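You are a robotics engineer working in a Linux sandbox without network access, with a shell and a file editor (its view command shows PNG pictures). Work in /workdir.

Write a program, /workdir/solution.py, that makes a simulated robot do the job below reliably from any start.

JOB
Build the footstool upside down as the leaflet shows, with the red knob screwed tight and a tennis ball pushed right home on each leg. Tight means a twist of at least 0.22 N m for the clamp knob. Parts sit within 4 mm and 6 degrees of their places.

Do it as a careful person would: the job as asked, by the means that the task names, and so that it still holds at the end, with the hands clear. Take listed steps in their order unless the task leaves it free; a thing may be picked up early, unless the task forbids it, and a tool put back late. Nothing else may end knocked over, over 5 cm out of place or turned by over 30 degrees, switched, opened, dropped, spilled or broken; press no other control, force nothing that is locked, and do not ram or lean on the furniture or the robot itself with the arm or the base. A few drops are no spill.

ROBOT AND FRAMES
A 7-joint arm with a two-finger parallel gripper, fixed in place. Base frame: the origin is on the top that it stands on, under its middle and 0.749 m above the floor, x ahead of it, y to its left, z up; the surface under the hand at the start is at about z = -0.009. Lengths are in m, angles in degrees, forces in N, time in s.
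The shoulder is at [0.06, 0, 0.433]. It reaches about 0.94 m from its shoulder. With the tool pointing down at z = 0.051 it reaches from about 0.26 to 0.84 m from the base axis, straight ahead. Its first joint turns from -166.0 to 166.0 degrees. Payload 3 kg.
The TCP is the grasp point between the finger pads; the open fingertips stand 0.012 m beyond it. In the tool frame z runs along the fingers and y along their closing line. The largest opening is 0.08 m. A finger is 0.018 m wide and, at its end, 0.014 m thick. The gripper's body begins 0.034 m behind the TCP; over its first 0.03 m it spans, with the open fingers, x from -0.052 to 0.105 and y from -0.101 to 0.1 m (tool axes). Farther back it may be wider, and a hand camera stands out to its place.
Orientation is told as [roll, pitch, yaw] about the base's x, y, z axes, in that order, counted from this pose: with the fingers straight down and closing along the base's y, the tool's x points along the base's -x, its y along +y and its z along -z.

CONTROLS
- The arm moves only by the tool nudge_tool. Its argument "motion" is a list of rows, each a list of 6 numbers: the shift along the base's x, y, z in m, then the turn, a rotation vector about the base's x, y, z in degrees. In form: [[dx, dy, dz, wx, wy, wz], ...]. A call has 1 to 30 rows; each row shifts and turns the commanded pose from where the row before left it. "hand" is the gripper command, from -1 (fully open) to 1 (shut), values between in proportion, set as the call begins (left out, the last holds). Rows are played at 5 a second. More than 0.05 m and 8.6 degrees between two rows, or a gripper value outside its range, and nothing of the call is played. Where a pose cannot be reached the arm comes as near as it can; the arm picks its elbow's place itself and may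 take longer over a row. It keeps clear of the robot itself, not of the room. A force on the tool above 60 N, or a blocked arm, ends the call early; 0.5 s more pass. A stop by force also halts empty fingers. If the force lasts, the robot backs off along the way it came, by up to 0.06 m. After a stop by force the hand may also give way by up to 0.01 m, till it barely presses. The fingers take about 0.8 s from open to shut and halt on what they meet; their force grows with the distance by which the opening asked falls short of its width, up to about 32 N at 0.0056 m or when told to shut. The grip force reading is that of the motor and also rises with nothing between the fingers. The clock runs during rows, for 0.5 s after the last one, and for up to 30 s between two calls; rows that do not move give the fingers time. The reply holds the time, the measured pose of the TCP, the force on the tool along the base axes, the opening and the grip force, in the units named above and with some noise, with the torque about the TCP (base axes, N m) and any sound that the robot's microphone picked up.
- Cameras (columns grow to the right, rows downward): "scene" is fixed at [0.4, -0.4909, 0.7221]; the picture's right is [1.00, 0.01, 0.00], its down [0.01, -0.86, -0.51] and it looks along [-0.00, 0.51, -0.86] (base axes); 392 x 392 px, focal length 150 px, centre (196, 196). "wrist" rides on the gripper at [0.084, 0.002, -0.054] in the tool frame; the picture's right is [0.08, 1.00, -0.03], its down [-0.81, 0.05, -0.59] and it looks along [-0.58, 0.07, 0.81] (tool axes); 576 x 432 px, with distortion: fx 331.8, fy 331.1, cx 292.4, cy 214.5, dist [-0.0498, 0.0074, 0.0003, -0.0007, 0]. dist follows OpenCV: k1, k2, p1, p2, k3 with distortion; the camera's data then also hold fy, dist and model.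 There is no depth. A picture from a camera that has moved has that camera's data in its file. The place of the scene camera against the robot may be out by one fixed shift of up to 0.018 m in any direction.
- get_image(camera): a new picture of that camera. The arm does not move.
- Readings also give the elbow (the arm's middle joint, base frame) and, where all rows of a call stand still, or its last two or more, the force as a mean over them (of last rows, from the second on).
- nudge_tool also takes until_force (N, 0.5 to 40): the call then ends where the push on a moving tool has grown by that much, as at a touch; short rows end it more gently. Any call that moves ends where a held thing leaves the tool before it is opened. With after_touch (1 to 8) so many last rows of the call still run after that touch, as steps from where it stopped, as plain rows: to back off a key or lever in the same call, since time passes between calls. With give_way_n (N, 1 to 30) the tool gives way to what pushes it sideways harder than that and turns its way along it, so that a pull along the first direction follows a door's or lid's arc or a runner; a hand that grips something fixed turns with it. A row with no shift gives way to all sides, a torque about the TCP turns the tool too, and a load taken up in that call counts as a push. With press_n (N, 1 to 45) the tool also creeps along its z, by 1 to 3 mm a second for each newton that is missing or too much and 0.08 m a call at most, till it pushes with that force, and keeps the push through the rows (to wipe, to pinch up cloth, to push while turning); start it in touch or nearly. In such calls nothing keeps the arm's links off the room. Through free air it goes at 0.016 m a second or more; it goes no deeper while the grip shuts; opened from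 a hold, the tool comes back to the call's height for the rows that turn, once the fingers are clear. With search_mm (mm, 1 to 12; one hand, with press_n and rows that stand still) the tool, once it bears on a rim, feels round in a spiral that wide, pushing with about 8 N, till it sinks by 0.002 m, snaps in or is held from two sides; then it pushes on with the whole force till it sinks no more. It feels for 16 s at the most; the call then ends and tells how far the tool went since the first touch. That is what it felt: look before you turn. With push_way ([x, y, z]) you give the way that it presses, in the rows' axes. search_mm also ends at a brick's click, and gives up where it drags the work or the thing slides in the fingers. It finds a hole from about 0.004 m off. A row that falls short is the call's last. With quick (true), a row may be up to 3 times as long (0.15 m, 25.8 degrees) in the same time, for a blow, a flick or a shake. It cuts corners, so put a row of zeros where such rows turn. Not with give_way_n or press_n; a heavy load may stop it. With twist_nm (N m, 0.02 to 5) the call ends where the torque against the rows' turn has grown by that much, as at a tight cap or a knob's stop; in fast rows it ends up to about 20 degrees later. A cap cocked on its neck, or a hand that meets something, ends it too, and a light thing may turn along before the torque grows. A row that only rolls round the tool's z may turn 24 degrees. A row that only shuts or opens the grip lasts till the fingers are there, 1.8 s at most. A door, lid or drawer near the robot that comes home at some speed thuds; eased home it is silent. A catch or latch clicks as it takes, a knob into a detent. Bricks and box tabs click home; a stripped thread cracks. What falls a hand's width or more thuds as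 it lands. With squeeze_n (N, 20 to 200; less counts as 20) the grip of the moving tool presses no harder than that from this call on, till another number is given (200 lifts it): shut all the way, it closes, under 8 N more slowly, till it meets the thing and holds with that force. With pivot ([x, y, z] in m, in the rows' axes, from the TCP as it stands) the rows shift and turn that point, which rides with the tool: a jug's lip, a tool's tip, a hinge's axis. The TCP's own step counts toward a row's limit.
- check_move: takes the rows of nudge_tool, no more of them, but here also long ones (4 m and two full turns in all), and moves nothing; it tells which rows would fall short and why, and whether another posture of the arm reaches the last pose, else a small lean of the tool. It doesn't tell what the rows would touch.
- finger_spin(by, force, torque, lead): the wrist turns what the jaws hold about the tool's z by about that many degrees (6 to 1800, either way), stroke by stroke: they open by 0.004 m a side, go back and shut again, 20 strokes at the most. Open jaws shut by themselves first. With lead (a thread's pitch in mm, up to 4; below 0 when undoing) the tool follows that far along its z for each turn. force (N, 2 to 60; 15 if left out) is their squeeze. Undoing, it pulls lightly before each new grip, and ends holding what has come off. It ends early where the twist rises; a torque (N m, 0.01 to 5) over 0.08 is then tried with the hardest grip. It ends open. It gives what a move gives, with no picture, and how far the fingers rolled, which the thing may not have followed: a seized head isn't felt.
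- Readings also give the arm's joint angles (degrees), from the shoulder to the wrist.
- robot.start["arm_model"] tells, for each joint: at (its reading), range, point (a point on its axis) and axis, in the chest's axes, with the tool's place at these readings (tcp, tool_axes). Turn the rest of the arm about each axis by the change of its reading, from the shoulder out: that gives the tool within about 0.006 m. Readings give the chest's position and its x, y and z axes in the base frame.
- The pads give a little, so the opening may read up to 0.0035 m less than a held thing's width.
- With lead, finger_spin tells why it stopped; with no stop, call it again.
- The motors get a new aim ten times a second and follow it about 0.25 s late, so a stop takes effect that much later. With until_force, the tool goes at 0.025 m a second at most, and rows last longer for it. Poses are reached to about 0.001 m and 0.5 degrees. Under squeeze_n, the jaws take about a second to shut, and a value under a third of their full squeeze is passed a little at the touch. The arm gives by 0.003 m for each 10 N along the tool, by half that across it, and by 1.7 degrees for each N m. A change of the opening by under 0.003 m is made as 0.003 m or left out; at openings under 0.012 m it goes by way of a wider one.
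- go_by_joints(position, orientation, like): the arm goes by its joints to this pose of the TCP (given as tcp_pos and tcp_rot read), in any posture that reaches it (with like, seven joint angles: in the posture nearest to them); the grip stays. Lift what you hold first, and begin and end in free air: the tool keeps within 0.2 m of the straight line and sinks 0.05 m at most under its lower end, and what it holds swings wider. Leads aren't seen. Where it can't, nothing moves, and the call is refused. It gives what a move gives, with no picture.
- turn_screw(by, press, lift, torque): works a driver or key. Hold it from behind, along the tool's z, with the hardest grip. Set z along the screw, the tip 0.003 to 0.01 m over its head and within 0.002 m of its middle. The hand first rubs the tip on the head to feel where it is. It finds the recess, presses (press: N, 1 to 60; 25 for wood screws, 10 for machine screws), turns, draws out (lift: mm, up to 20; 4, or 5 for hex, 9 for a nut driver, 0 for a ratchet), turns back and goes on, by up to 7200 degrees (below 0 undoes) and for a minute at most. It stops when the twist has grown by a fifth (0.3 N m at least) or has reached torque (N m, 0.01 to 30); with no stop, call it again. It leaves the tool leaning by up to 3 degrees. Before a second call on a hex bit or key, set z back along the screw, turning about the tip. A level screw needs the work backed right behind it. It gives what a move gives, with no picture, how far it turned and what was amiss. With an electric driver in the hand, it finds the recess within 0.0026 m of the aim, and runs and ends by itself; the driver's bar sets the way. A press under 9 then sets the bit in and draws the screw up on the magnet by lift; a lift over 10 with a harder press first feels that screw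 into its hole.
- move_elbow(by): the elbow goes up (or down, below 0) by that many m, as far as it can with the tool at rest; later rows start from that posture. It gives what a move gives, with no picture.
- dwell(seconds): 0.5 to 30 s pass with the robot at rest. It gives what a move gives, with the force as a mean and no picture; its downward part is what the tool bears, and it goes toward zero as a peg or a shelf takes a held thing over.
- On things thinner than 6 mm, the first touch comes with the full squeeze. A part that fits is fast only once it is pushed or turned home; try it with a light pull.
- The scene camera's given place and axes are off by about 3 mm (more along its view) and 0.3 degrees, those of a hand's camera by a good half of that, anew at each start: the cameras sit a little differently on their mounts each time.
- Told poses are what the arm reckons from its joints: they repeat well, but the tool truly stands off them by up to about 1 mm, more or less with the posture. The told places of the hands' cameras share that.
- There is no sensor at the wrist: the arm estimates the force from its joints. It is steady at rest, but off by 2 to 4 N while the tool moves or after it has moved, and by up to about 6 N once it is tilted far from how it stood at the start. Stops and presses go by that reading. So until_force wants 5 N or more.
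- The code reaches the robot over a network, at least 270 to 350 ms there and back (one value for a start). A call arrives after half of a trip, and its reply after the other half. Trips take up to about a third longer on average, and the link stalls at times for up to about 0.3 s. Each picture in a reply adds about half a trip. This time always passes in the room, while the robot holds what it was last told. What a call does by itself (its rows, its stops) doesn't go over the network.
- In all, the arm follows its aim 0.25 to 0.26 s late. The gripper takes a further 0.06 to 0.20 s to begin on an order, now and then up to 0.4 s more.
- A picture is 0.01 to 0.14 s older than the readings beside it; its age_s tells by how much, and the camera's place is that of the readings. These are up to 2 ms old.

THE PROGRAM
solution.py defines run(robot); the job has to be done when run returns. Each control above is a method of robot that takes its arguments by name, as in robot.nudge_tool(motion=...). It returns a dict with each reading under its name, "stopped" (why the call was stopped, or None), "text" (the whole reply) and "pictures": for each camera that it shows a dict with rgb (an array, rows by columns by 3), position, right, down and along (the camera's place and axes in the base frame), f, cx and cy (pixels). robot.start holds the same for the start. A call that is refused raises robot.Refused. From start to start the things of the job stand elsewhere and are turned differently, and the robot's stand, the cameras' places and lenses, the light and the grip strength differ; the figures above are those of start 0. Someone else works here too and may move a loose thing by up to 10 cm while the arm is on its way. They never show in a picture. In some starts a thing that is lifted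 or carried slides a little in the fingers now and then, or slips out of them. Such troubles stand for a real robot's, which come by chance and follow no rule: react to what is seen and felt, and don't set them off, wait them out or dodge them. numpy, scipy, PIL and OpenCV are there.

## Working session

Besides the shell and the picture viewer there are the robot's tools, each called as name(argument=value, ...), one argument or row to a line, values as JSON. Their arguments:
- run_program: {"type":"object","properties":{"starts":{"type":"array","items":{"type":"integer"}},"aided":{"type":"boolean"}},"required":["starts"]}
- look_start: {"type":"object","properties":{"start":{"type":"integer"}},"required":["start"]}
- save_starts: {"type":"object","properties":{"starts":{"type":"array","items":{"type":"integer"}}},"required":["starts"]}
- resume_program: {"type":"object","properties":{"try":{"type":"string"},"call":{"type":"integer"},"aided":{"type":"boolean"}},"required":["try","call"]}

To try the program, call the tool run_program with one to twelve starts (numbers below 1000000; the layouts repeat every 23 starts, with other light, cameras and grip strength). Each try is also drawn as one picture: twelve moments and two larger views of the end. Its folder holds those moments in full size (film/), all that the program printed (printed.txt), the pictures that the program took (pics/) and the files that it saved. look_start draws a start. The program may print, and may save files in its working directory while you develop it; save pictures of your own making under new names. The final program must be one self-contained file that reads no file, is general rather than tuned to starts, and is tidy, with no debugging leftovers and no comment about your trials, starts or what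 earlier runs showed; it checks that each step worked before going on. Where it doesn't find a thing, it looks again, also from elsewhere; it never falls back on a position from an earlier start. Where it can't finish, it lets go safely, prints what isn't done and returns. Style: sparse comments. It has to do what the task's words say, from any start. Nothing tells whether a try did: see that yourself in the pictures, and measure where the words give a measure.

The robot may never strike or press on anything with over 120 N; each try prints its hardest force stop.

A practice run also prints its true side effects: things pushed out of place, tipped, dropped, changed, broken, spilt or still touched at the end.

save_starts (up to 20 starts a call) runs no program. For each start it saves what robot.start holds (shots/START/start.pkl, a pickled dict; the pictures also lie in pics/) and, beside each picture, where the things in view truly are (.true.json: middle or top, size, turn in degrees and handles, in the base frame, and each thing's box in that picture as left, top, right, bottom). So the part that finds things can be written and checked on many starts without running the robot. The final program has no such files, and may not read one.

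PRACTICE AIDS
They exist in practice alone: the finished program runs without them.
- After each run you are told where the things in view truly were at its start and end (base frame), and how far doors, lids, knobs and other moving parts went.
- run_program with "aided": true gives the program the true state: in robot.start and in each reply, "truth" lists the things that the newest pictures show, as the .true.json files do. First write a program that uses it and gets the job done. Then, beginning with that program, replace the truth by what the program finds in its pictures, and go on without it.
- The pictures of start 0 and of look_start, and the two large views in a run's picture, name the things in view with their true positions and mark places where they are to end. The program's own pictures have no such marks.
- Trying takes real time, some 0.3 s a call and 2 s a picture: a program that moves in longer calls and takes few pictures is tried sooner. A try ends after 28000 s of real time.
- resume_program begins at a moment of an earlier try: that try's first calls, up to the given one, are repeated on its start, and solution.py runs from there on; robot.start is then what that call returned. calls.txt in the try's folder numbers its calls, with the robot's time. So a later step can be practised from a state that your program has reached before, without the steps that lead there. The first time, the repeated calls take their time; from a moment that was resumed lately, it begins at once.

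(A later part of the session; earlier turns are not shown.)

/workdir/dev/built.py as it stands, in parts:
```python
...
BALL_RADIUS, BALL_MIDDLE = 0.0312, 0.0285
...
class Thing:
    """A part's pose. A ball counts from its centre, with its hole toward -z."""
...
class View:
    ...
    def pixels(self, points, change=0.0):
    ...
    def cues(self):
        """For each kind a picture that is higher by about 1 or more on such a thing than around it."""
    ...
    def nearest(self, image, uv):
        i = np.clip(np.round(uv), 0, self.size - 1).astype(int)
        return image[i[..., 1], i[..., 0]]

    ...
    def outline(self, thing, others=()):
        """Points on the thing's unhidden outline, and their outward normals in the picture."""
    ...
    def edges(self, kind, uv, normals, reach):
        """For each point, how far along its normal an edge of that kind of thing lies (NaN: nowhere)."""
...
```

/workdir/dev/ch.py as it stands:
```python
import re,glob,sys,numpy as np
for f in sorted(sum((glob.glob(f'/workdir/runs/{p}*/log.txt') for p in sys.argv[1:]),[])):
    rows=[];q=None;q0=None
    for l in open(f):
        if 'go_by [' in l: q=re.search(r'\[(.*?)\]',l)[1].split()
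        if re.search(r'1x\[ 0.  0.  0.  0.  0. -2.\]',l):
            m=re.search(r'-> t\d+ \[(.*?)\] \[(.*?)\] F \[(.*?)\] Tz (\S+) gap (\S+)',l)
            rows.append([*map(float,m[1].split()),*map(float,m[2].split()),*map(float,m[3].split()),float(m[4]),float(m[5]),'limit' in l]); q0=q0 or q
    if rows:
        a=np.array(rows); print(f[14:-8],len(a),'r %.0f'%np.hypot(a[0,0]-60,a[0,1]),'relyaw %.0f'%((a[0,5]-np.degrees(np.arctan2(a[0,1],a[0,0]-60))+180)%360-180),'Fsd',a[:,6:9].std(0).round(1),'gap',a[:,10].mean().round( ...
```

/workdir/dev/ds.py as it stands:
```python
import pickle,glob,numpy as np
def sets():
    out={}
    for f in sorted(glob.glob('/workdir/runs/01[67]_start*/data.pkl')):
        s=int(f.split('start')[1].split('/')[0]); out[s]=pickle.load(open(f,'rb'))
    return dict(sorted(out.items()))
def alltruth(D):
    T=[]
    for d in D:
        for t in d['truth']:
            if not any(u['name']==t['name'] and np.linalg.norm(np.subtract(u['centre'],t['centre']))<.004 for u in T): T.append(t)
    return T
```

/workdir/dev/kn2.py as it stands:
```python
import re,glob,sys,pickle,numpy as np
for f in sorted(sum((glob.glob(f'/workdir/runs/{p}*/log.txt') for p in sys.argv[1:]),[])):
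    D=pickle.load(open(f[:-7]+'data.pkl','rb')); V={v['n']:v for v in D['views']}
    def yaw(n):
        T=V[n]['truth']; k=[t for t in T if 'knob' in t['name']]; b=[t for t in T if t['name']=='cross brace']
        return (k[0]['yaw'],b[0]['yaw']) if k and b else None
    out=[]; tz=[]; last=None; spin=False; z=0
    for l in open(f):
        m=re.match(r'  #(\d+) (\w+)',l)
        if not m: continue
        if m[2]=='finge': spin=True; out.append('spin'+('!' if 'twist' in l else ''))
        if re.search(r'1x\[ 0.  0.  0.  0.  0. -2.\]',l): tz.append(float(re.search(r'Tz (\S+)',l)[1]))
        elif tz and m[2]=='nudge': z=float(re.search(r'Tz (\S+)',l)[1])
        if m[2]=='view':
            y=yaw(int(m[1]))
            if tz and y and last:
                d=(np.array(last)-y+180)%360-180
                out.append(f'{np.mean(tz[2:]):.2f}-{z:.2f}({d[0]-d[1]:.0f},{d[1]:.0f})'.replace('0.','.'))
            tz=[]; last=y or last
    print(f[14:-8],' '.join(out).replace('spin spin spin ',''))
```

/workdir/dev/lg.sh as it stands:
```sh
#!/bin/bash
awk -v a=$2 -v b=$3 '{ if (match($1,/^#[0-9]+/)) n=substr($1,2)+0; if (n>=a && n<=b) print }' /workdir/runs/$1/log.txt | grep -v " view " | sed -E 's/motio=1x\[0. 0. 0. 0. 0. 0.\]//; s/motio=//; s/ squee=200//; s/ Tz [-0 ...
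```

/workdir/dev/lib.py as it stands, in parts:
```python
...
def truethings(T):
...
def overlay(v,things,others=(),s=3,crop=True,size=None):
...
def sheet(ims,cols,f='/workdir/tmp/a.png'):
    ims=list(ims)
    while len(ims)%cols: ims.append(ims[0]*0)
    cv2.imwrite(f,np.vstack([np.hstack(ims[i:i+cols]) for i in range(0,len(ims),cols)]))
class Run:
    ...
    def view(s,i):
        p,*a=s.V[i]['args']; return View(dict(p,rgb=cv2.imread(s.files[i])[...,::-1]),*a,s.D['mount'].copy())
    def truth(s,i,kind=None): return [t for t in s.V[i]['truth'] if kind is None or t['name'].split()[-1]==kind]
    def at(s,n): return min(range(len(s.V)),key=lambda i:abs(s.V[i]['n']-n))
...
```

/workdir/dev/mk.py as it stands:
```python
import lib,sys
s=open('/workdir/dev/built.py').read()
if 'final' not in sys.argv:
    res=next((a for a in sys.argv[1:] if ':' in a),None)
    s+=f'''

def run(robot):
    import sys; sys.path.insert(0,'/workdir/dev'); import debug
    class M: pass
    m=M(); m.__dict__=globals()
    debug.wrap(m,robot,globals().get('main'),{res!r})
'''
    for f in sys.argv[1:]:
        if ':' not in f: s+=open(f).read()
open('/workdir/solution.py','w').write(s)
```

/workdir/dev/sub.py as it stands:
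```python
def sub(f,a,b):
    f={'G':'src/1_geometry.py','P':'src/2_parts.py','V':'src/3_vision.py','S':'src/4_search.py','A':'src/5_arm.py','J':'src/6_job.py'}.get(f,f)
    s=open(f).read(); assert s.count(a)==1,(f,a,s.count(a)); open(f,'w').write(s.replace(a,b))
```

```bash
cd /workdir/dev; sed -i 's/0.  0. -2.\\\]/0.  0. -[23].\\]/' kn2.py ch.py; python3 kn2.py 035; python3 ch.py 035; ./lg.sh 035_start30 119 128 130;  ./lg.sh 035_start30 207 224 170
```

```text
035_start30 spin! spin! .48-.09(22,0) .65-.05(20,0)
035_start30 16 r 318 relyaw 61 Fsd [1.  1.2 2.6] gap 32.5 stops 0 76 23 -80 164 65 25 -108
 #119 nudge 8x[0. 0. 0. ] press=12 -> [335.4 -200.8 146.2] [0.2 0.2 163.5] F [-2.4 0.4 8.7] gap 18.8 
 STUCK leg [335.7 -201.3 41.4] s0.98 tool [0.6 -0.1 -27.3] tilt 0.3/0
 #120 nudge 5x[0. 0. 42.3 ] -> [334.6 -200.4 185.1] [0.1 0.1 163.5] F [-1.9 0.1 -0.9] gap 18.8 
 #121 nudge 2x[10.1 32.2 0.4 0.1 0. -0. ] -> [345. -168.2 185.1] [-0.2 -0.2 163.5] F [-1.2 0. -0.1] gap 18.8 
 #122 nudge 27x[0. 0. -67. ] until=6 -> [345.3 -169. 146.2] [-0.2 -0.2 163.5] F [-1.1 -0.2 0. ] gap 18.8 row 18: 
 #123 nudge 8x[0. 0. 70.4 ] -> [345.1 -167.7 217.1] [-0.2 -0.2 163.5] F [-2.1 1.3 -0.9] gap 18.8 
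 #124 nudge 2x[-10.4 -31.7 -3. -0.3 -0.2 0. ] -> [333.9 -199.8 213.3] [0.2 0.1 163.6] F [-1.9 1.3 -1.1] gap 18.8 
 #125 nudge 30x[0. 0. -75.1 ] until=8 -> [334.9 -200.3 146.1] [0.3 0.2 163.6] F [-0.9 0.7 2.9] gap 18.8 row 29: 
 LETGO leg [335.3 -201.2 13.2] s0.98 tool [0.1 -0.3 1. ] tilt 0.4/0
 #126 nudge hand=0.05 -> [334.2 -199.6 145.9] [0.3 0.2 163.6] F [-1.7 1.5 0.4] gap 37.7 
 #127 nudge 5x[-0.7 0.7 93.4 ] -> [333.7 -198.9 239.7] [0.3 0.2 163.6] F [-3.6 0.4 -2.1] gap 37.7 
 SEAT True seat [357.6 -112. -10.5] s1.00 tool [0.3 -1.1 1.1] tilt 0.0/0
 INSPECT leg 2 -0.4
STEP leg 3 at #128 cpu 49
 #207 finge by=540 force=20 torqu=0.2 lead=0.1 -> [357.3 -112.7 140.4] [-0.5 -0.7 -45.6] F [-1.1 1.2 1.1] gap 50.3 [540.0, 5]
 #208 nudge 1x[-0.5 0.5 1.6 0.8 0.1 0. ] -> [357.1 -112. 142.8] [0.1 -0.3 -45.6] F [-2.3 -0.4 -0.6] gap 50.3 
 #209 finge by=540 force=20 torqu=0.2 lead=0.1 -> [357.3 -112.6 140.2] [-0.5 -0.1 -46.3] F [-1. 0.9 0.2] gap 50.3 [540.0, 5]
 #210 nudge 1x[-0.5 0.4 1.8 0.4 -0.3 -0. ] -> [357.4 -112.8 142.5] [0. -0.2 -46.3] F [-1.2 0.2 -0.5] gap 50.3 
 #211 finge by=540 force=20 torqu=0.2 lead=0.1 -> [357.3 -113.1 140.4] [-0.2 -0.2 -105.3] F [-1.2 0.1 -1.6] gap 49.3 the twist at the wrist rose to the torque ask [252.0,
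 #212 nudge 5x[0. 0. 99.1 ] -> [357.3 -113.6 239.5] [-0.2 -0.2 -105.3] F [-1.7 1.5 -1.2] gap 49.3 
 SEAT True seat [357.3 -112. -10.5] s0.99 tool [1.1 0.1 1.1] tilt 0.0/0
 INSPECT knob 0 0.0
 #214 go_by [-7 -45 -11 152 -9 73 93] -> [356.8 -113.5 469.4] [-0.1 -0.4 -105.5] F [-2.3 1.1 -0.4] gap 49.3 
 #215 go_by [-21 -5 0 115 0 70 104] -> [557.2 -189.8 494.3] [-0.1 0.1 -125.1] F [-2.3 0.2 -0.5] gap 49.3 
 #216 go_by [-69 9 40 140 -33 48 43] -> [431.8 -248.8 242.6] [-19.6 3.3 -47.2] F [-2.4 -0.4 0.8] gap 49.3 
PRINT Setback: go_by_joints was refused: it found no way there; nothing moved.
 #217 nudge 4x[13.1 8.5 58.5 ] -> [444.6 -239.8 301.2] [-19.6 3.3 -47.4] F [-0.2 -1.1 -0.9] gap 49.3 
STEP knob 0 at #217 cpu 66
 SEAT False seat [357.3 -112. -10.5] s0.99 tool [0.4 1.3 0.8] tilt 0.0/0
 #219 go_by [-35 -13 0 155 0 38 -155] -> [389.9 -226.2 299.4] [0. 0. 120.2] F [-1.7 1.6 0.4] gap 49.3 
 #221 go_by [-55 9 46 127 -13 56 -196] -> [555.6 -92. 312.5] [0.2 -10.1 -165.1] F [-2.1 -1.3 -0.8] gap 49.3 
 FINDSEAT seat [357.3 -112.3 -10.5] s1.00 tool [0.7 -0.6 1. ] tilt 0.0/0
 #223 go_by [-28 -22 0 159 0 44 -163] -> [385.9 -173.7 329. ] [-0.1 0.1 134.9] F [-1.2 0. -1.3] gap 49.3 
```

```bash
cd /workdir/dev; python3 - <<'E'
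from sub import sub
sub('J','''        cost += np.abs(pitches)
''','''        cost += np.abs(pitches) / 3
''')
E
python3 mk.py
```

```text
(no output)
```

run_program(
  starts=[35,36,37,38,39,40,41,43,44,45],
  aided=true,
)

```text
start 35: the program ran to its end; ended at 952 s after 430 calls; force stops 0; side effects: none; picture: runs/036_start35/film.png
truly, at the start (base frame, m): footstool leg middle [0.693, 0.077, 0.081], turned -38.0 degrees; footstool leg middle [0.283, 0.637, 0.081], turned 144.0 degrees; footstool leg middle [0.652, 0.133, 0.081], turned -24.0 degrees; footstool leg middle [0.264, 0.704, 0.081], turned 159.0 degrees; cross brace middle [0.397, 0.657, 0.009], turned -77.0 degrees; tennis ball middle [0.749, 0.143, 0.032], turned -131.0 degrees; tennis ball middle [0.69, 0.223, 0.032], turned -162.0 degrees; tennis ball middle [0.83, 0.202, 0.032], turned 29.0 degrees; tennis ball middle [0.771, 0.282, 0.032], turned 126.0 degrees; clamp knob middle [0.291, 0.546, 0.013], turned -149.0 degrees; brace tray middle [0.379, 0.665, 0.012], turned 106.0 degrees
truly, at the end (base frame, m): footstool leg middle [0.474, 0.329, 0.101], turned -31.0 degrees; footstool leg middle [0.603, 0.318, 0.101], turned 118.0 degrees; footstool leg middle [0.485, 0.458, 0.101], turned 43.0 degrees; footstool leg middle [0.614, 0.446, 0.101], turned 124.0 degrees; cross brace middle [0.544, 0.388, 0.114], turned -95.0 degrees; tennis ball middle [0.474, 0.329, 0.155], turned -117.0 degrees; tennis ball middle [0.485, 0.458, 0.155], turned -111.0 degrees; tennis ball middle [0.614, 0.446, 0.155], turned 54.0 degrees; tennis ball middle [0.603, 0.317, 0.155], turned 176.0 degrees; clamp knob middle [0.544, 0.388, 0.133], turned -89.0 degrees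; footstool seat middle [0.544, 0.388, 0.065], turned 85.0 degrees; tennis ball tray middle [0.732, 0.192, 0.012], turned 126.0 degrees; brace tray middle [0.379, 0.665, 0.012], turned 106.0 degrees

start 36: the program ran to its end; ended at 969 s after 427 calls; force stops 0; side effects: none; picture: runs/036_start36/film.png
truly, at the start (base frame, m): footstool leg middle [0.82, 0.283, 0.075], turned -71.0 degrees; footstool leg middle [0.364, -0.158, 0.075], turned 174.0 degrees; footstool leg middle [0.773, 0.235, 0.075], turned -58.0 degrees; footstool leg middle [0.319, -0.209, 0.075], turned 52.0 degrees; cross brace middle [0.264, -0.069, 0.006], turned -139.0 degrees; tennis ball middle [0.749, 0.327, 0.028], turned -169.0 degrees; tennis ball middle [0.681, 0.259, 0.028], turned -88.0 degrees; tennis ball middle [0.681, 0.395, 0.028], turned 40.0 degrees; tennis ball middle [0.613, 0.327, 0.028], turned -179.0 degrees; clamp knob middle [0.397, -0.126, 0.009], turned -65.0 degrees; brace tray middle [0.292, -0.095, 0.008], turned -132.0 degrees; footstool seat middle [0.512, 0.081, 0.06], turned -151.0 degrees
truly, at the end (base frame, m): footstool leg middle [0.598, 0.051, 0.094], turned -88.0 degrees; footstool leg middle [0.432, 0.111, 0.094], turned -160.0 degrees; footstool leg middle [0.486, -0.001, 0.094], turned -2.0 degrees; footstool leg middle [0.545, 0.164, 0.094], turned 166.0 degrees; cross brace middle [0.515, 0.082, 0.106], turned -155.0 degrees; tennis ball middle [0.598, 0.051, 0.147], turned -125.0 degrees; tennis ball middle [0.432, 0.111, 0.147], turned -144.0 degrees; tennis ball middle [0.486, -0.001, 0.147], turned -25.0 degrees; tennis ball middle [0.545, 0.164, 0.147], turned -164.0 degrees; clamp knob middle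 [0.515, 0.081, 0.125], turned 176.0 degrees; footstool seat middle [0.515, 0.081, 0.06], turned -155.0 degrees; footstool leaflet middle [0.883, 0.129, 0.119], turned -134.0 degrees; tennis ball tray middle [0.705, 0.303, 0.008], turned -135.0 degrees; brace tray middle [0.291, -0.092, 0.008], turned -132.0 degrees

start 37: the program ran to its end; ended at 1033 s after 442 calls; force stops 0; side effects: none; picture: runs/036_start37/film.png
truly, at the start (base frame, m): footstool leg middle [0.632, 0.093, 0.08], turned 123.0 degrees; footstool leg middle [0.15, -0.436, 0.08], turned 108.0 degrees; footstool leg middle [0.587, 0.044, 0.08], turned 148.0 degrees; footstool leg middle [0.093, -0.472, 0.08], turned 150.0 degrees; cross brace middle [0.085, -0.319, 0.011], turned -62.0 degrees; tennis ball middle [0.559, 0.134, 0.033], turned -111.0 degrees; tennis ball middle [0.494, 0.064, 0.033], turned 167.0 degrees; tennis ball middle [0.489, 0.199, 0.033], turned -56.0 degrees; tennis ball middle [0.424, 0.129, 0.033], turned -141.0 degrees; clamp knob middle [0.221, -0.395, 0.014], turned -47.0 degrees; tennis ball tray middle [0.516, 0.109, 0.013], turned -133.0 degrees
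truly, at the end (base frame, m): footstool leg middle [0.435, -0.142, 0.099], turned 75.0 degrees; footstool leg middle [0.39, -0.026, 0.099], turned 120.0 degrees; footstool leg middle [0.319, -0.188, 0.099], turned 100.0 degrees; footstool leg middle [0.273, -0.071, 0.099], turned -149.0 degrees; cross brace middle [0.354, -0.106, 0.112], turned 22.0 degrees; tennis ball middle [0.435, -0.142, 0.152], turned -119.0 degrees; tennis ball middle [0.273, -0.071, 0.152], turned 102.0 degrees; tennis ball middle [0.319, -0.188, 0.152], turned -174.0 degrees; tennis ball middle [0.39, -0.026, 0.152], turned 161.0 degrees; clamp knob middle [0.354, -0.107, 0.13], turned -122.0 degrees; footstool seat middle [0.354, -0.107, 0.065], turned -159.0 degrees; footstool leaflet middle [0.7, -0.062, 0.132], turned -136.0 degrees; tennis ball tray middle [0.517, 0.108, 0.013], turned -133.0 degrees

start 38: the program ran to its end; ended at 1369 s after 539 calls; force stops 0; side effects: none; picture: runs/036_start38/film.png
truly, at the start (base frame, m): footstool leg middle [0.624, 0.096, 0.081], turned -76.0 degrees; footstool leg middle [0.165, -0.416, 0.081], turned 30.0 degrees; footstool leg middle [0.578, 0.043, 0.081], turned -1.0 degrees; footstool leg middle [0.11, -0.46, 0.081], turned -173.0 degrees; cross brace middle [0.064, -0.308, 0.009], turned 132.0 degrees; tennis ball middle [0.548, 0.137, 0.032], turned -170.0 degrees; tennis ball middle [0.481, 0.063, 0.032], turned 143.0 degrees; tennis ball middle [0.473, 0.204, 0.032], turned 118.0 degrees; tennis ball middle [0.406, 0.129, 0.032], turned 121.0 degrees; tennis ball tray middle [0.503, 0.11, 0.011], turned -132.0 degrees; footstool leaflet middle [0.686, -0.067, 0.123], turned -135.0 degrees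; footstool seat middle [0.315, -0.117, 0.065], turned -136.0 degrees
truly, at the end (base frame, m): footstool leg middle [0.428, -0.141, 0.101], turned -137.0 degrees; footstool leg middle [0.347, -0.04, 0.101], turned 119.0 degrees; footstool leg middle [0.327, -0.222, 0.101], turned -37.0 degrees; footstool leg middle [0.246, -0.121, 0.101], turned -133.0 degrees; cross brace middle [0.336, -0.131, 0.114], turned 129.0 degrees; tennis ball middle [0.547, 0.137, 0.032], turned -170.0 degrees; tennis ball middle [0.481, 0.063, 0.032], turned 143.0 degrees; tennis ball middle [0.473, 0.204, 0.032], turned 118.0 degrees; tennis ball middle [0.406, 0.129, 0.032], turned 121.0 degrees; clamp knob middle [0.337, -0.131, 0.133], turned 161.0 degrees

start 39: the program ran to its end; ended at 930 s after 381 calls; force stops 0; side effects: none; picture: runs/036_start39/film.png
truly, at the start (base frame, m): footstool leg middle [0.749, -0.047, 0.076], turned -103.0 degrees; footstool leg middle [0.412, 0.588, 0.076], turned -90.0 degrees; footstool leg middle [0.695, 0.03, 0.076], turned -71.0 degrees; footstool leg middle [0.4, 0.655, 0.076], turned -35.0 degrees; cross brace middle [0.542, 0.604, 0.007], turned -178.0 degrees; tennis ball middle [0.81, 0.011, 0.029], turned 92.0 degrees; tennis ball middle [0.761, 0.094, 0.029], turned -36.0 degrees; tennis ball middle [0.9, -0.032, 0.026], turned -176.0 degrees; tennis ball middle [0.844, 0.143, 0.029], turned -179.0 degrees; clamp knob middle [0.409, 0.528, 0.01], turned 94.0 degrees; footstool seat middle [0.639, 0.281, 0.061], turned 96.0 degrees; brace tray middle [0.507, 0.606, 0.009], turned 101.0 degrees
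truly, at the end (base frame, m): footstool leg middle [0.583, 0.211, 0.096], turned -106.0 degrees; footstool leg middle [0.57, 0.336, 0.096], turned -114.0 degrees; footstool leg middle [0.695, 0.35, 0.096], turned -64.0 degrees; footstool leg middle [0.708, 0.225, 0.096], turned -68.0 degrees; cross brace middle [0.639, 0.28, 0.108], turned 96.0 degrees; tennis ball middle [0.57, 0.336, 0.149], turned 168.0 degrees; tennis ball middle [0.695, 0.35, 0.149], turned -30.0 degrees; tennis ball middle [0.708, 0.225, 0.149], turned -152.0 degrees; tennis ball middle [0.583, 0.211, 0.149], turned -93.0 degrees; clamp knob middle [0.639, 0.28, 0.127], turned -16.0 degrees; footstool seat middle [0.639, 0.28, 0.061], turned 96.0 degrees; tennis ball tray middle [0.797, 0.06, 0.009], turned 121.0 degrees; footstool leaflet middle [0.6, -0.088, 0.122], turned 121.0 degrees

start 40: the program ran to its end; ended at 976 s after 382 calls; force stops 0; side effects: none; picture: runs/036_start40/film.png
truly, at the start (base frame, m): footstool leg middle [0.625, 0.353, 0.072], turned -125.0 degrees; footstool leg middle [0.017, 0.685, 0.072], turned -32.0 degrees; footstool leg middle [0.568, 0.387, 0.072], turned -33.0 degrees; footstool leg middle [-0.031, 0.73, 0.072], turned 95.0 degrees; cross brace middle [0.099, 0.771, 0.004], turned -40.0 degrees; tennis ball middle [0.65, 0.432, 0.026], turned 143.0 degrees; tennis ball middle [0.569, 0.481, 0.026], turned -92.0 degrees; tennis ball middle [0.699, 0.513, 0.026], turned -68.0 degrees; tennis ball middle [0.618, 0.562, 0.026], turned 147.0 degrees; clamp knob middle [0.048, 0.638, 0.008], turned -45.0 degrees; footstool leaflet middle [0.491, 0.255, 0.119], turned 148.0 degrees; tennis ball tray middle [0.617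, 0.468, 0.007], turned 149.0 degrees
truly, at the end (base frame, m): footstool leg middle [0.268, 0.632, 0.091], turned -73.0 degrees; footstool leg middle [0.334, 0.529, 0.091], turned -89.0 degrees; footstool leg middle [0.371, 0.698, 0.091], turned -40.0 degrees; footstool leg middle [0.438, 0.595, 0.091], turned 88.0 degrees; cross brace middle [0.354, 0.613, 0.103], turned -57.0 degrees; tennis ball middle [0.268, 0.632, 0.143], turned 146.0 degrees; tennis ball middle [0.371, 0.698, 0.143], turned -89.0 degrees; tennis ball middle [0.438, 0.595, 0.143], turned -45.0 degrees; tennis ball middle [0.334, 0.529, 0.143], turned -169.0 degrees; clamp knob middle [0.353, 0.613, 0.122], turned -146.0 degrees; footstool seat middle [0.353, 0.613, 0.058], turned 123.0 degrees; tennis ball tray middle [0.617, 0.469, 0.007], turned 149.0 degrees; footstool leaflet middle [0.491, 0.255, 0.119], turned 148.0 degrees

start 41: the program ran to its end; ended at 1657 s after 700 calls; force stops 0; side effects: none; picture: runs/036_start41/film.png
truly, at the start (base frame, m): footstool leg middle [0.82, 0.249, 0.074], turned -25.0 degrees; footstool leg middle [0.348, -0.242, 0.074], turned 33.0 degrees; footstool leg middle [0.772, 0.199, 0.074], turned 104.0 degrees; footstool leg middle [0.289, -0.277, 0.074], turned -3.0 degrees; cross brace middle [0.289, -0.126, 0.003], turned 25.0 degrees; tennis ball middle [0.746, 0.293, 0.026], turned -143.0 degrees; tennis ball middle [0.677, 0.222, 0.026], turned 127.0 degrees; tennis ball middle [0.675, 0.362, 0.026], turned 2.0 degrees; tennis ball middle [0.607, 0.291, 0.026], turned 151.0 degrees; footstool seat middle [0.5, 0.048, 0.059], turned 172.0 degrees; tennis ball tray middle [0.701, 0.268, 0.005], turned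 -134.0 degrees; footstool leaflet middle [0.886, 0.109, 0.114], turned -134.0 degrees
truly, at the end (base frame, m): footstool leg middle [0.573, 0.102, 0.093], turned 37.0 degrees; footstool leg middle [0.427, -0.006, 0.094], turned 105.0 degrees; footstool leg middle [0.554, -0.025, 0.093], turned 86.0 degrees; footstool leg middle [0.446, 0.12, 0.093], turned 64.0 degrees; cross brace middle [0.5, 0.047, 0.106], turned 82.0 degrees; tennis ball middle [0.746, 0.293, 0.026], turned -143.0 degrees; tennis ball middle [0.427, -0.006, 0.148], turned 47.0 degrees; tennis ball middle [0.675, 0.362, 0.026], turned 2.0 degrees; tennis ball middle [0.446, 0.12, 0.148], turned 103.0 degrees; clamp knob middle [0.5, 0.048, 0.125], turned -85.0 degrees; tennis ball tray middle [0.701, 0.268, 0.005], turned -134.0 degrees

start 43: the program ran to its end; ended at 890 s after 346 calls; force stops 0; side effects: none; picture: runs/036_start43/film.png
truly, at the start (base frame, m): footstool leg middle [0.32, 0.535, 0.079], turned -68.0 degrees; footstool leg middle [0.42, -0.128, 0.079], turned 115.0 degrees; footstool leg middle [0.331, 0.467, 0.079], turned -85.0 degrees; footstool leg middle [0.438, -0.194, 0.079], turned -127.0 degrees; cross brace middle [0.299, -0.174, 0.008], turned -159.0 degrees; tennis ball middle [0.24, 0.502, 0.03], turned -150.0 degrees; tennis ball middle [0.256, 0.405, 0.03], turned 34.0 degrees; tennis ball middle [0.143, 0.486, 0.03], turned 1.0 degrees; tennis ball middle [0.159, 0.389, 0.03], turned 80.0 degrees; clamp knob middle [0.4, -0.052, 0.011], turned 63.0 degrees; footstool leaflet middle [0.476, 0.508, 0.123], turned -80.0 degrees; footstool seat middle [0.29, 0.172, 0.063], turned -103.0 degrees; tennis ball tray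 middle [0.233, 0.451, 0.01], turned -81.0 degrees
truly, at the end (base frame, m): footstool leg middle [0.388, 0.231, 0.098], turned -81.0 degrees; footstool leg middle [0.263, 0.26, 0.098], turned 111.0 degrees; footstool leg middle [0.359, 0.107, 0.098], turned -158.0 degrees; footstool leg middle [0.234, 0.136, 0.098], turned -61.0 degrees; cross brace middle [0.311, 0.184, 0.111], turned -103.0 degrees; tennis ball middle [0.388, 0.231, 0.152], turned -173.0 degrees; tennis ball middle [0.234, 0.136, 0.152], turned -39.0 degrees; tennis ball middle [0.359, 0.107, 0.152], turned -12.0 degrees; tennis ball middle [0.263, 0.26, 0.152], turned 67.0 degrees; clamp knob middle [0.311, 0.184, 0.13], turned -99.0 degrees; footstool seat middle [0.311, 0.184, 0.063], turned -103.0 degrees; footstool leaflet middle [0.476, 0.508, 0.123], turned -80.0 degrees; tennis ball tray middle [0.234, 0.451, 0.01], turned -81.0 degrees

start 44: the program ran to its end; ended at 1206 s after 529 calls; force stops 0; side effects: none; picture: runs/036_start44/film.png
truly, at the start (base frame, m): footstool leg middle [0.721, 0.225, 0.074], turned -82.0 degrees; footstool leg middle [0.211, 0.556, 0.074], turned -174.0 degrees; footstool leg middle [0.673, 0.273, 0.074], turned -25.0 degrees; footstool leg middle [0.147, 0.578, 0.074], turned -128.0 degrees; cross brace middle [0.26, 0.661, 0.004], turned -23.0 degrees; tennis ball middle [0.766, 0.298, 0.026], turned -84.0 degrees; tennis ball middle [0.697, 0.366, 0.026], turned 20.0 degrees; tennis ball middle [0.835, 0.367, 0.026], turned 47.0 degrees; tennis ball middle [0.766, 0.436, 0.026], turned 102.0 degrees; clamp knob middle [0.267, 0.522, 0.007], turned 143.0 degrees; brace tray middle [0.244, 0.648, 0.006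], turned 161.0 degrees; footstool seat middle [0.507, 0.503, 0.059], turned 180.0 degrees
truly, at the end (base frame, m): footstool leg middle [0.463, 0.427, 0.094], turned -113.0 degrees; footstool leg middle [0.58, 0.473, 0.094], turned 47.0 degrees; footstool leg middle [0.415, 0.544, 0.094], turned -93.0 degrees; footstool leg middle [0.534, 0.591, 0.094], turned 149.0 degrees; cross brace middle [0.498, 0.509, 0.106], turned -158.0 degrees; tennis ball middle [0.415, 0.544, 0.147], turned -12.0 degrees; tennis ball middle [0.534, 0.591, 0.147], turned 21.0 degrees; tennis ball middle [0.58, 0.473, 0.147], turned 69.0 degrees; tennis ball middle [0.463, 0.427, 0.147], turned 133.0 degrees; clamp knob middle [0.498, 0.509, 0.125], turned 101.0 degrees; footstool seat middle [0.498, 0.509, 0.059], turned 112.0 degrees; tennis ball tray middle [0.718, 0.332, 0.006], turned 136.0 degrees; footstool leaflet middle [0.588, 0.139, 0.115], turned 140.0 degrees

start 45: the program ran to its end; ended at 922 s after 360 calls; force stops 0; side effects: none; picture: runs/036_start45/film.png
truly, at the start (base frame, m): footstool leg middle [0.771, 0.136, 0.076], turned 14.0 degrees; footstool leg middle [0.285, 0.573, 0.076], turned 153.0 degrees; footstool leg middle [0.719, 0.177, 0.076], turned 86.0 degrees; footstool leg middle [0.231, 0.647, 0.076], turned 50.0 degrees; cross brace middle [0.382, 0.692, 0.007], turned 38.0 degrees; tennis ball middle [0.806, 0.211, 0.029], turned -25.0 degrees; tennis ball middle [0.732, 0.27, 0.029], turned -79.0 degrees; tennis ball middle [0.865, 0.285, 0.029], turned 29.0 degrees; tennis ball middle [0.791, 0.344, 0.029], turned 22.0 degrees; clamp knob middle [0.324, 0.534, 0.011], turned -162.0 degrees
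truly, at the end (base frame, m): footstool leg middle [0.642, 0.426, 0.094], turned 51.0 degrees; footstool leg middle [0.564, 0.521, 0.094], turned 103.0 degrees; footstool leg middle [0.547, 0.347, 0.094], turned 86.0 degrees; footstool leg middle [0.468, 0.442, 0.095], turned 50.0 degrees; cross brace middle [0.555, 0.433, 0.107], turned 40.0 degrees; tennis ball middle [0.468, 0.442, 0.147], turned 64.0 degrees; tennis ball middle [0.564, 0.521, 0.147], turned -69.0 degrees; tennis ball middle [0.643, 0.426, 0.147], turned 59.0 degrees; tennis ball middle [0.547, 0.347, 0.147], turned 30.0 degrees; clamp knob middle [0.555, 0.433, 0.125], turned -31.0 degrees; footstool seat middle [0.555, 0.433, 0.061], turned 129.0 degrees; tennis ball tray middle [0.778, 0.251, 0.01], turned 141.0 degrees; footstool leaflet middle [0.595, 0.06, 0.126], turned 133.0 degrees
```

```bash
cd /workdir/dev; python3 ev.py 036; python3 kn2.py 036
```

```text
== 036_start35 #138 REAL SLIP; #283 TIGHT False [0.07, -0.02, 0.03, -0.01, -0.09, -0.03, 0.01]; #314 TIGHT True [0.45, 0.54]; #430 The footstool is built.
== 036_start36 #270 TIGHT False [-0.04, 0.0, 0.06, 0.02, 0.0, 0.05, 0.04]; #315 TIGHT True [0.2, 0.47, 0.65]; #427 The footstool is built.
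== 036_start37 #53 findseat; #88 got leg tilt 0.6/0 pitch 31; #183 stuck; #289 TIGHT False [0.06, -0.08, 0.07, -0.02, 0.02, 0.05, 0.04]; #327 TIGHT True [0.39, 0.5]; #368 got ball tilt 0.0/0 pitch 30; #442 The footstool is built.
== 036_start38 #52 findseat; #88 the leg was sliding out of the fingers.; #100 got leg tilt 0.2/0 pitch 30; #132 stuck; #263 TIGHT True [0.34, 0.31, 0.38]; #321 the ball has been moved.; #364 the ball is nowhere to be seen. x2; #427 the ball has been moved.; #463 the ball is nowhere to be seen.; #473 the ball has been moved. x2; #537 the ball is nowhere to be seen.; #539 Not done: ball 1, ball 2, ball 3, ball 4.
== 036_start39 #144 stuck x3; #263 TIGHT True [0.35, 0.22, 0.26, 0.27, 0.44]; #333 got ball tilt 0.0/0 pitch 20; #362 got ball tilt 0.0/5 pitch 30; #381 The footstool is built.
== 036_start40 #261 TIGHT True [0.17, 0.44, 0.22, 0.12, 0.31, 0.36]; #363 got ball tilt 0.0/0 pitch 20; #382 The footstool is built.
== 036_start41 #62 stuck; #215 TIGHT True [0.38, 0.41]; #334 the ball is nowhere to be seen. x8; #700 Not done: ball 3, ball 4.
== 036_start43 #55 findseat; #91 got leg tilt 0.1/0 pitch 30; #208 findseat; #235 TIGHT True [0.41, 0.43]; #271 got ball tilt 0.0/0 pitch 30; #346 The footstool is built.
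== 036_start44 #177 findseat; #269 TIGHT False [0.04, -0.03, 0.03, 0.0, 0.08, 0.01, 0.04]; #366 TIGHT False [-0.02, 0.03, 0.01, 0.02, -0.01, -0.0, -0.01]; #397 TIGHT True [0.32, 0.7]; #467 got ball tilt 0.0/0 pitch 30; #500 the ball cannot be gripped where it is.; #512 got ball tilt 0.0/0 pitch 30; #529 The footstool is built.
== 036_start45 #152 the knob has been moved.; #217 TIGHT True [0.38, 0.51]; #287 got ball tilt 0.0/0 pitch 20; #317 got ball tilt 0.0/0 pitch 30; #325 stuck; #336 findseat; #360 The footstool is built.
036_start35 spin spin spin! -.00--.11(24,0) -.09--.05(24,0) -.13--.18(24,0) -.12--.09(24,0) -.11--.04(23,0) -.03-.02(24,0) -.01--.03(24,0) spin! .43--.04(21,0) .54--.06(15,0)
036_start36 spin spin spin! .11-.26(24,0) -.02--.04(23,0) -.04--.11(24,0) -.06--.12(24,0) -.03-.01(24,0) -.04--.06(24,0) -.10--.09(24,0) spin! .27-.01(24,0) .46--.11(21,1) .70--.06(12,0)
036_start37 spin! .02--.06(24,0) -.06-.02(24,0) -.05--.12(23,0) -.08--.10(25,0) -.07--.04(24,0) -.04--.10(24,0) -.04--.13(24,0) spin spin spin! .33--.13(20,0) .44--.09(20,0)
036_start38 spin spin! .43-.05(23,0) .31-.04(3,0)
036_start39 spin! .33-.04(18,0) .14--.09(0,0) .15--.01(2,0) .21--.04(6,0)
036_start40 spin spin! .35-.15(15,0) .42-.00(21,-1) .23--.01(1,0) .20-.15(0,1) .27-.07(1,0) .28-.08(2,0)
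036_start41 spin! .55-.09(19,0)
036_start43 spin! .46-.03(22,0) .39--.12(10,0)
036_start44 spin spin spin! .08-.03(23,0) -.08--.05(25,0) -.06--.09(24,0) -.06--.03(24,0) .02--.08(24,0) .00--.04(24,0) .00-.01(24,0) spin! -.09--.09(24,0) .03--.02(24,0) -.06--.03(23,0) -.05--.09(25,0) -.10--.06(23,0) -.07--.03(24,0) -.06--.06(24,0) spin! .33--.04(23,0) .77-.01(19,0)
036_start45 spin! .41-.08(22,0) .59--.05(16,0)
```

```bash
cd /workdir/dev
grep -n "view" ../runs/036_start38/log.txt | awk '{print $2}' | tr -d '#' | awk '$1>263 && $1<325' | tr '\n' ' '; echo; grep -n "view" ../runs/036_start41/log.txt | awk '{print $2}' | tr -d '#' | awk '$1>215 && $1<335' | tr '\n' ' '; echo; grep "FOUND ball" ../runs/036_start38/log.txt | cut -c1-50 | head -12; grep "FOUND ball" ../runs/036_start41/log.txt | cut -c1-50 | head -12; cat sh.py; cat lib.py
```

```text
267 269 271 273 275 278 280 282 288 290 292 294 296 298 300 302 304 306 308 310 313 315 318 321 324 
218 220 222 228 233 240 243 245 247 249 251 253 255 257 259 267 273 280 284 286 288 290 292 294 296 298 303 305 307 309 311 313 315 317 319 321 323 325 330 332 334 
 FOUND ball [470.9 200.8  33.7] s0.71 err [-2.1 -3
 FOUND ball [404.9 126.9  33.8] s0.52 err [-1.1 -2
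 FOUND ball [471.1 202.7  33.5] s0.68 err [-1.9 -1
 FOUND ball [405.2 128.5  33.6] s0.54 err [-0.8 -0
 FOUND ball [472.8 202.1  32.5] s0.58 err [-0.2 -1
 FOUND ball [471.4 202.6  31.4] s0.53 err [-1.6 -1
 FOUND ball [479.1  63.7  31. ] s0.52 err [-1.9  0
 FOUND ball [471.5 203.4  31.3] s0.51 err [-1.5 -0
 FOUND ball [471.3 202.8  33.1] s0.73 err [-1.7 -1
 FOUND ball [405.2 128.3  33.3] s0.69 err [-0.8 -0
 FOUND ball [406.  127.7  29.8] s0.58 err [ 0.  -1
 FOUND ball [479.3  60.6  27.8] s0.53 err [-1.7 -2
 FOUND ball [674.6 360.2  26. ] s0.88 err [-0.4 -1
 FOUND ball [744.6 291.6  26. ] s0.85 err [-1.4 -1
 FOUND ball [676.6 221.2  26. ] s0.79 err [-0.4 -0
 FOUND ball [605.8 289.6  26.3] s0.67 err [-1.2 -1
 FOUND ball [676.1 361.4  23.2] s0.85 err [ 1.1 -0
 FOUND ball [746.7 292.7  23.1] s0.82 err [ 0.7 -0
 FOUND ball [678.3 222.   23.3] s0.79 err [ 1.3  0
 FOUND ball [607.5 290.7  23.4] s0.62 err [ 0.5 -0
 FOUND ball [678.2 222.1  23.1] s0.58 err [ 1.2  0
 FOUND ball [749.  292.4  21.3] s0.53 err [ 3.  -0
 FOUND ball [608.5 289.9  22. ] s0.52 err [ 1.5 -1
 FOUND ball [677.  221.2  14.4] s0.55 err [  0.   
from lib import *
import sys
ims=[]
for a in sys.argv[1:]:
    name,ns=a.split(':'); r=Run(name)
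    for n in ns.split(','):
        i=r.at(int(n)); v=r.view(i); h=r.V[i]['held']
        ims.append(overlay(v,[Thing(**h).moved(v.tool,v.tcp)] if h else [],s=1,crop=False,size=(400,300)))
sheet(ims,min(3,len(ims)))
import glob,os
_src=''.join(open(f).read()+'\n\n' for f in sorted(glob.glob('/workdir/dev/src/*.py')))
open(f'/workdir/dev/.b{os.getpid()}','w').write(_src.rstrip()+'\n'); os.replace(f'/workdir/dev/.b{os.getpid()}','/workdir/dev/built.py')
from built import *
from ds import *
np.set_printoptions(precision=2,suppress=True,linewidth=200)
def mkview(d,mount):
    st=d['state']; return View(d['pic'],np.array(st['tcp_pos']),Rotation.from_euler('xyz',st['tcp_rot'],degrees=True).as_matrix()@DOWN,st['finger_gap'],mount)
def truethings(T):
    k=[t for t in T if 'seat' in t['name']]; k=k[0]['size'][0]/.26 if k else 1
    out=[]
    for t in T:
        n=t['name'].split()[-1]
        if n=='tray': continue
        p=np.array([*t['centre'][:2],t['foot_top_z'][0]])
        if n=='ball': p[2]=t['foot_top_z'][1]-BALL_RADIUS*k
        out.append(Thing(n,p,turn(2,t['yaw']),k if n!='leaflet' else t['size'][0]/.405))
    return out
def overlay(v,things,others=(),s=3,crop=True,size=None):
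    im=cv2.resize(np.clip(v.rgb,0,255).astype('u1')[...,::-1],None,fx=s,fy=s,interpolation=cv2.INTER_CUBIC); U=[]
    for t in things:
        P,N=v.outline(t,[o for o in others if o is not t])
        if not len(P): continue
        uv=v.pixels(P); o=v.edges(t.kind,uv,N,3); U.append(uv)
        for a,b in zip((uv+.5)*s-.5,o): cv2.circle(im,tuple(np.round(a).astype(int)),1,(0,255,0) if abs(b)<1.3 else (255,0,255),-1)
    if crop and U:
        U=np.vstack(U)*s; c=(U.min(0)+U.max(0))/2; w=int((U.max(0)-U.min(0)).max()+60); im=cv2.getRectSubPix(im,(w,w),tuple(np.round(c)))
    return cv2.resize(im,size,interpolation=cv2.INTER_AREA) if size else im
def sheet(ims,cols,f='/workdir/tmp/a.png'):
    ims=list(ims)
    while len(ims)%cols: ims.append(ims[0]*0)
    cv2.imwrite(f,np.vstack([np.hstack(ims[i:i+cols]) for i in range(0,len(ims),cols)]))
class Run:
    def __init__(s,d):
        s.dir=d if d.startswith('/') else '/workdir/runs/'+d; s.name=s.dir.split('/')[-1]; s.D=pickle.load(open(s.dir+'/data.pkl','rb'))
        s.files=sorted(glob.glob(s.dir+'/pics/*_wrist.png'),key=lambda f:int(f.split('/')[-1].split('_')[0])); s.V=s.D['views']; s.files=s.files[-len(s.V):]; s.seat=Thing(**s.D['seat']); s.k=s.seat.scale
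        s.leaflet=s.D['leaflet'] and Thing(**s.D['leaflet'])
    def view(s,i):
        p,*a=s.V[i]['args']; return View(dict(p,rgb=cv2.imread(s.files[i])[...,::-1]),*a,s.D['mount'].copy())
    def truth(s,i,kind=None): return [t for t in s.V[i]['truth'] if kind is None or t['name'].split()[-1]==kind]
    def at(s,n): return min(range(len(s.V)),key=lambda i:abs(s.V[i]['n']-n))
def runs(pat): return [Run(os.path.dirname(f)) for f in sorted(glob.glob(f'/workdir/runs/{pat}/data.pkl'))]
```

```bash
cd /workdir/dev; cat > t21.py <<'E'
from lib import *
import sys
ims=[]
kind=sys.argv[1]
for a in sys.argv[2:]:
    name,ns=a.split(':'); r=Run(name)
    for n in ns.split(','):
        i=r.at(int(n)); v=r.view(i)
        T=[replace(t,scale=r.k) for t in truethings(r.truth(i)) if t.kind==kind]
        if kind=='ball':
            for t,u in zip(T,r.truth(i,kind)): t.p[2]=u['foot_top_z'][1]-BALL_RADIUS*r.k
        ims.append(overlay(v,T,s=1,crop=False))
        c=v.cues[kind]; lo,hi={'ball':(-1,3),'knob':(-1,4)}[kind]
        ims.append(cv2.applyColorMap(np.clip((c-lo)/(hi-lo)*255,0,255).astype('u1'),cv2.COLORMAP_JET))
        print(name,n,[(v.nearest(v.rgb,v.pixels(t.middle)).round(),v.nearest(c,v.pixels(t.middle)).round(1)) for t in T][:3])
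sheet(ims,2)
E
python3 t21.py ball 036_start38:315 036_start41:286
```

```text
036_start38 315 [(array([218., 197.,  84.], dtype=float32), np.float32(1.9)), (array([192., 178.,  70.], dtype=float32), np.float32(2.1)), (array([205., 189.,  79.], dtype=float32), np.float32(1.9))]
036_start41 286 [(array([199., 184.,  70.], dtype=float32), np.float32(2.2)), (array([143., 130.,  41.], dtype=float32), np.float32(2.5)), (array([189., 175.,  68.], dtype=float32), np.float32(2.1))]
```

View /workdir/tmp/a.png

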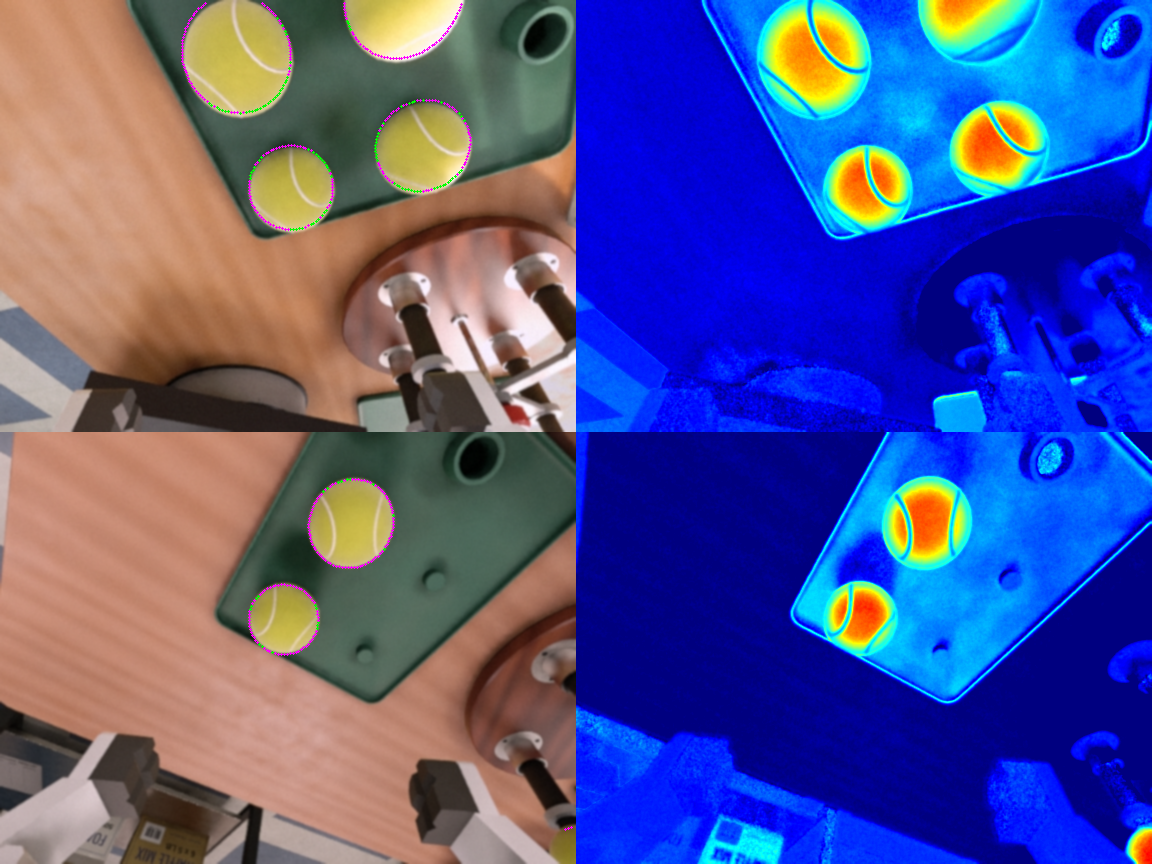

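```bash
cd /workdir/dev; cat > t22.py <<'E'
from lib import *
import sys
for name,n in (('036_start38',315),('036_start41',286),('036_start43',262)):
    r=Run(name); i=r.at(n); v=r.view(i); u=r.truth(i,'ball')[0]
    print(name,'k',round(r.k,3),u['size'],u['foot_top_z'],'model d',round(2*BALL_RADIUS*r.k,4))
    t=Thing('ball',np.array([*u['centre'][:2],u['foot_top_z'][1]-BALL_RADIUS*r.k]),scale=r.k)
    P,N=v.outline(t); uv=v.pixels(P); steps=np.arange(-8,8.1,1)
    w=(uv[:,None]+steps[:,None]*N[:,None]).astype('f4')
    print(' g  ',cv2.remap(v.rgb,w,None,cv2.INTER_CUBIC)[...,1].mean(0).round())
    print(' r  ',cv2.remap(v.rgb,w,None,cv2.INTER_CUBIC)[...,0].mean(0).round())
    print(' b  ',cv2.remap(v.rgb,w,None,cv2.INTER_CUBIC)[...,2].mean(0).round())
    print(' cue',cv2.remap(v.cues['ball'],w,None,cv2.INTER_CUBIC).mean(0).round(1))
    o=v.edges('ball',uv,N,6); print(' off',np.nanpercentile(o,[10,30,50,70,90]),np.isnan(o).mean())
E
python3 t22.py; cat t14.py
```

```text
036_start38 k 1.032 [0.065, 0.065, 0.062] [0.001, 0.063] model d 0.0644
 g   [224. 224. 224. 224. 223. 223. 222. 220. 215. 204. 184. 155. 126. 109. 104. 104. 104.]
 r   [238. 238. 237. 237. 236. 235. 234. 231. 225. 211. 186. 151. 116.  94.  86.  84.  83.]
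 b   [174. 177. 179. 183. 186. 189. 192. 195. 195. 188. 170. 141. 111.  93.  87.  86.  87.]
 cue [0.6 0.5 0.5 0.4 0.4 0.3 0.3 0.2 0.2 0.2 0.2 0.2 0.3 0.3 0.3 0.2 0.2]
 off [-4.38 -3.29 -2.28  0.79  1.26] 0.7288135593220338
036_start41 k 1.022 [0.064, 0.064, 0.061] [-0.005, 0.056] model d 0.0638
 g   [174. 174. 173. 173. 173. 172. 169. 157. 131. 101.  82.  76.  76.  77.  78.  78.  79.]
 r   [190. 190. 190. 190. 189. 188. 183. 167. 135.  97.  70.  59.  57.  57.  58.  59.  59.]
 b   [ 97.  99. 102. 106. 109. 114. 117. 113.  98.  77.  64.  61.  63.  64.  64.  65.  66.]
 cue [ 1.2  1.1  1.1  1.   0.9  0.8  0.7  0.6  0.7  0.7  0.6  0.3  0.1 -0.  -0.  -0.  -0. ]
 off [-4.78 -4.02 -3.61 -2.83  3.95] 0.2857142857142857
036_start43 k 1.023 [0.064, 0.064, 0.061] [0.0, 0.061] model d 0.0638
 g   [162. 161. 160. 159. 158. 157. 154. 145. 127. 107.  94.  90.  91.  92.  93.  94.  95.]
 r   [163. 162. 161. 160. 158. 156. 152. 140. 117.  91.  72.  65.  63.  64.  64.  65.  66.]
 b   [71. 73. 75. 78. 80. 84. 87. 85. 77. 65. 58. 57. 58. 60. 61. 61. 62.]
 cue [2.2 2.1 2.  1.9 1.8 1.7 1.5 1.4 1.3 1.2 0.9 0.5 0.3 0.3 0.3 0.3 0.3]
 off [-0.18  0.07  0.33  0.81  1.25] 0.023255813953488372
from lib import *
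import sys,time
kind=sys.argv[1]; anyhow='any' in sys.argv; E=[];S=[];miss=[];false=[]
for r in runs('02[45]*'):
    TT=[t for v in r.V for t in v['truth'] if t['name'].split()[-1]==kind]
    for st in r.D['stocks']:
        if len(st['views'])>3: continue
        here=[t for i in st['views'] for t in r.truth(i,kind) if apart(np.array(t['centre']),st['centre'])<.01]
        if not here: continue
        seat=Thing(**st['seat']); j=Job.__new__(Job); j.seat=seat; j.leaflet=r.leaflet; j.done=j.placed=st['done']
        V=[r.view(i) for i in st['views']]; c=np.array(here[0]['centre'])
        F=detect(kind,V,st['centre'],st['radius'],seat.p[2],seat.scale,j.fixtures(),anyhow)
        t=min(F,key=lambda t:norm(t.middle-c),default=None)
        if not t or norm(t.middle-c)>.008 or t.tilt>8: miss.append((r.name,st['views'][0],t and round(t.tilt))); continue
        E.append((t.middle-c)*1e3); S.append(t.support)
        false+=[(r.name,st['views'][0],round(f.support*100),round(f.tilt)) for f in F if min(norm(f.middle-x['centre']) for x in TT)>.012]
E=np.array(E); print(len(E),'rms',np.sqrt((E**2).mean(0)),'max',np.abs(E).max(0),'support',np.percentile(S,[0,5,50]),'\nmiss',miss,'\nfalse',false)
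```

save_starts(
  starts=[100,101,102,103,104,105,106,107,108,109,110,111,112,113,114,115,116,117,118,119],
)

```text
shots/100: start.pkl, pics/000_scene.true.json, pics/000_wrist.true.json
shots/101: start.pkl, pics/000_scene.true.json, pics/000_wrist.true.json
shots/102: start.pkl, pics/000_scene.true.json, pics/000_wrist.true.json
shots/103: start.pkl, pics/000_scene.true.json, pics/000_wrist.true.json
shots/104: start.pkl, pics/000_scene.true.json, pics/000_wrist.true.json
shots/105: start.pkl, pics/000_scene.true.json, pics/000_wrist.true.json
shots/106: start.pkl, pics/000_scene.true.json, pics/000_wrist.true.json
shots/107: start.pkl, pics/000_scene.true.json, pics/000_wrist.true.json
shots/108: start.pkl, pics/000_scene.true.json, pics/000_wrist.true.json
shots/109: start.pkl, pics/000_scene.true.json, pics/000_wrist.true.json
shots/110: start.pkl, pics/000_scene.true.json, pics/000_wrist.true.json
shots/111: start.pkl, pics/000_scene.true.json, pics/000_wrist.true.json
shots/112: start.pkl, pics/000_scene.true.json, pics/000_wrist.true.json
shots/113: start.pkl, pics/000_scene.true.json, pics/000_wrist.true.json
shots/114: start.pkl, pics/000_scene.true.json, pics/000_wrist.true.json
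shots/115: start.pkl, pics/000_scene.true.json, pics/000_wrist.true.json
shots/116: start.pkl, pics/000_scene.true.json, pics/000_wrist.true.json
shots/117: start.pkl, pics/000_scene.true.json, pics/000_wrist.true.json
shots/118: start.pkl, pics/000_scene.true.json, pics/000_wrist.true.json
shots/119: start.pkl, pics/000_scene.true.json, pics/000_wrist.true.json
```

```bash
cd /workdir; ls shots | wc -l; ls shots/100 shots/100/pics; head -c 600 shots/100/pics/*wrist*.true.json
```

```text
43
shots/100:
pics
start.pkl

shots/100/pics:
000_scene.json
000_scene.png
000_scene.true.json
000_wrist.json
000_wrist.png
000_wrist.true.json
{"time_s": 0.0, "things": [{"name": "footstool leg", "centre": [0.093, -0.701, 0.08], "size": [0.025, 0.025, 0.157], "yaw": 38.0, "tilt": 0, "foot_top_z": [0.001, 0.158], "box": [6, 293, 59, 343]}, {"name": "footstool leg", "centre": [0.194, -0.024, 0.08], "size": [0.025, 0.025, 0.157], "yaw": -50.0, "tilt": 0, "foot_top_z": [0.001, 0.158], "box": [566, 368, 588, 397]}, {"name": "footstool leg", "centre": [0.101, -0.633, 0.08], "size": [0.025, 0.025, 0.157], "yaw": 107.0, "tilt": 0, "foot_top_z": [0.001, 0.158]}, {"name": "footstool leg", "centre": [0.19, 0.045, 0.08], "size": [0.025, 0.025, 0
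```

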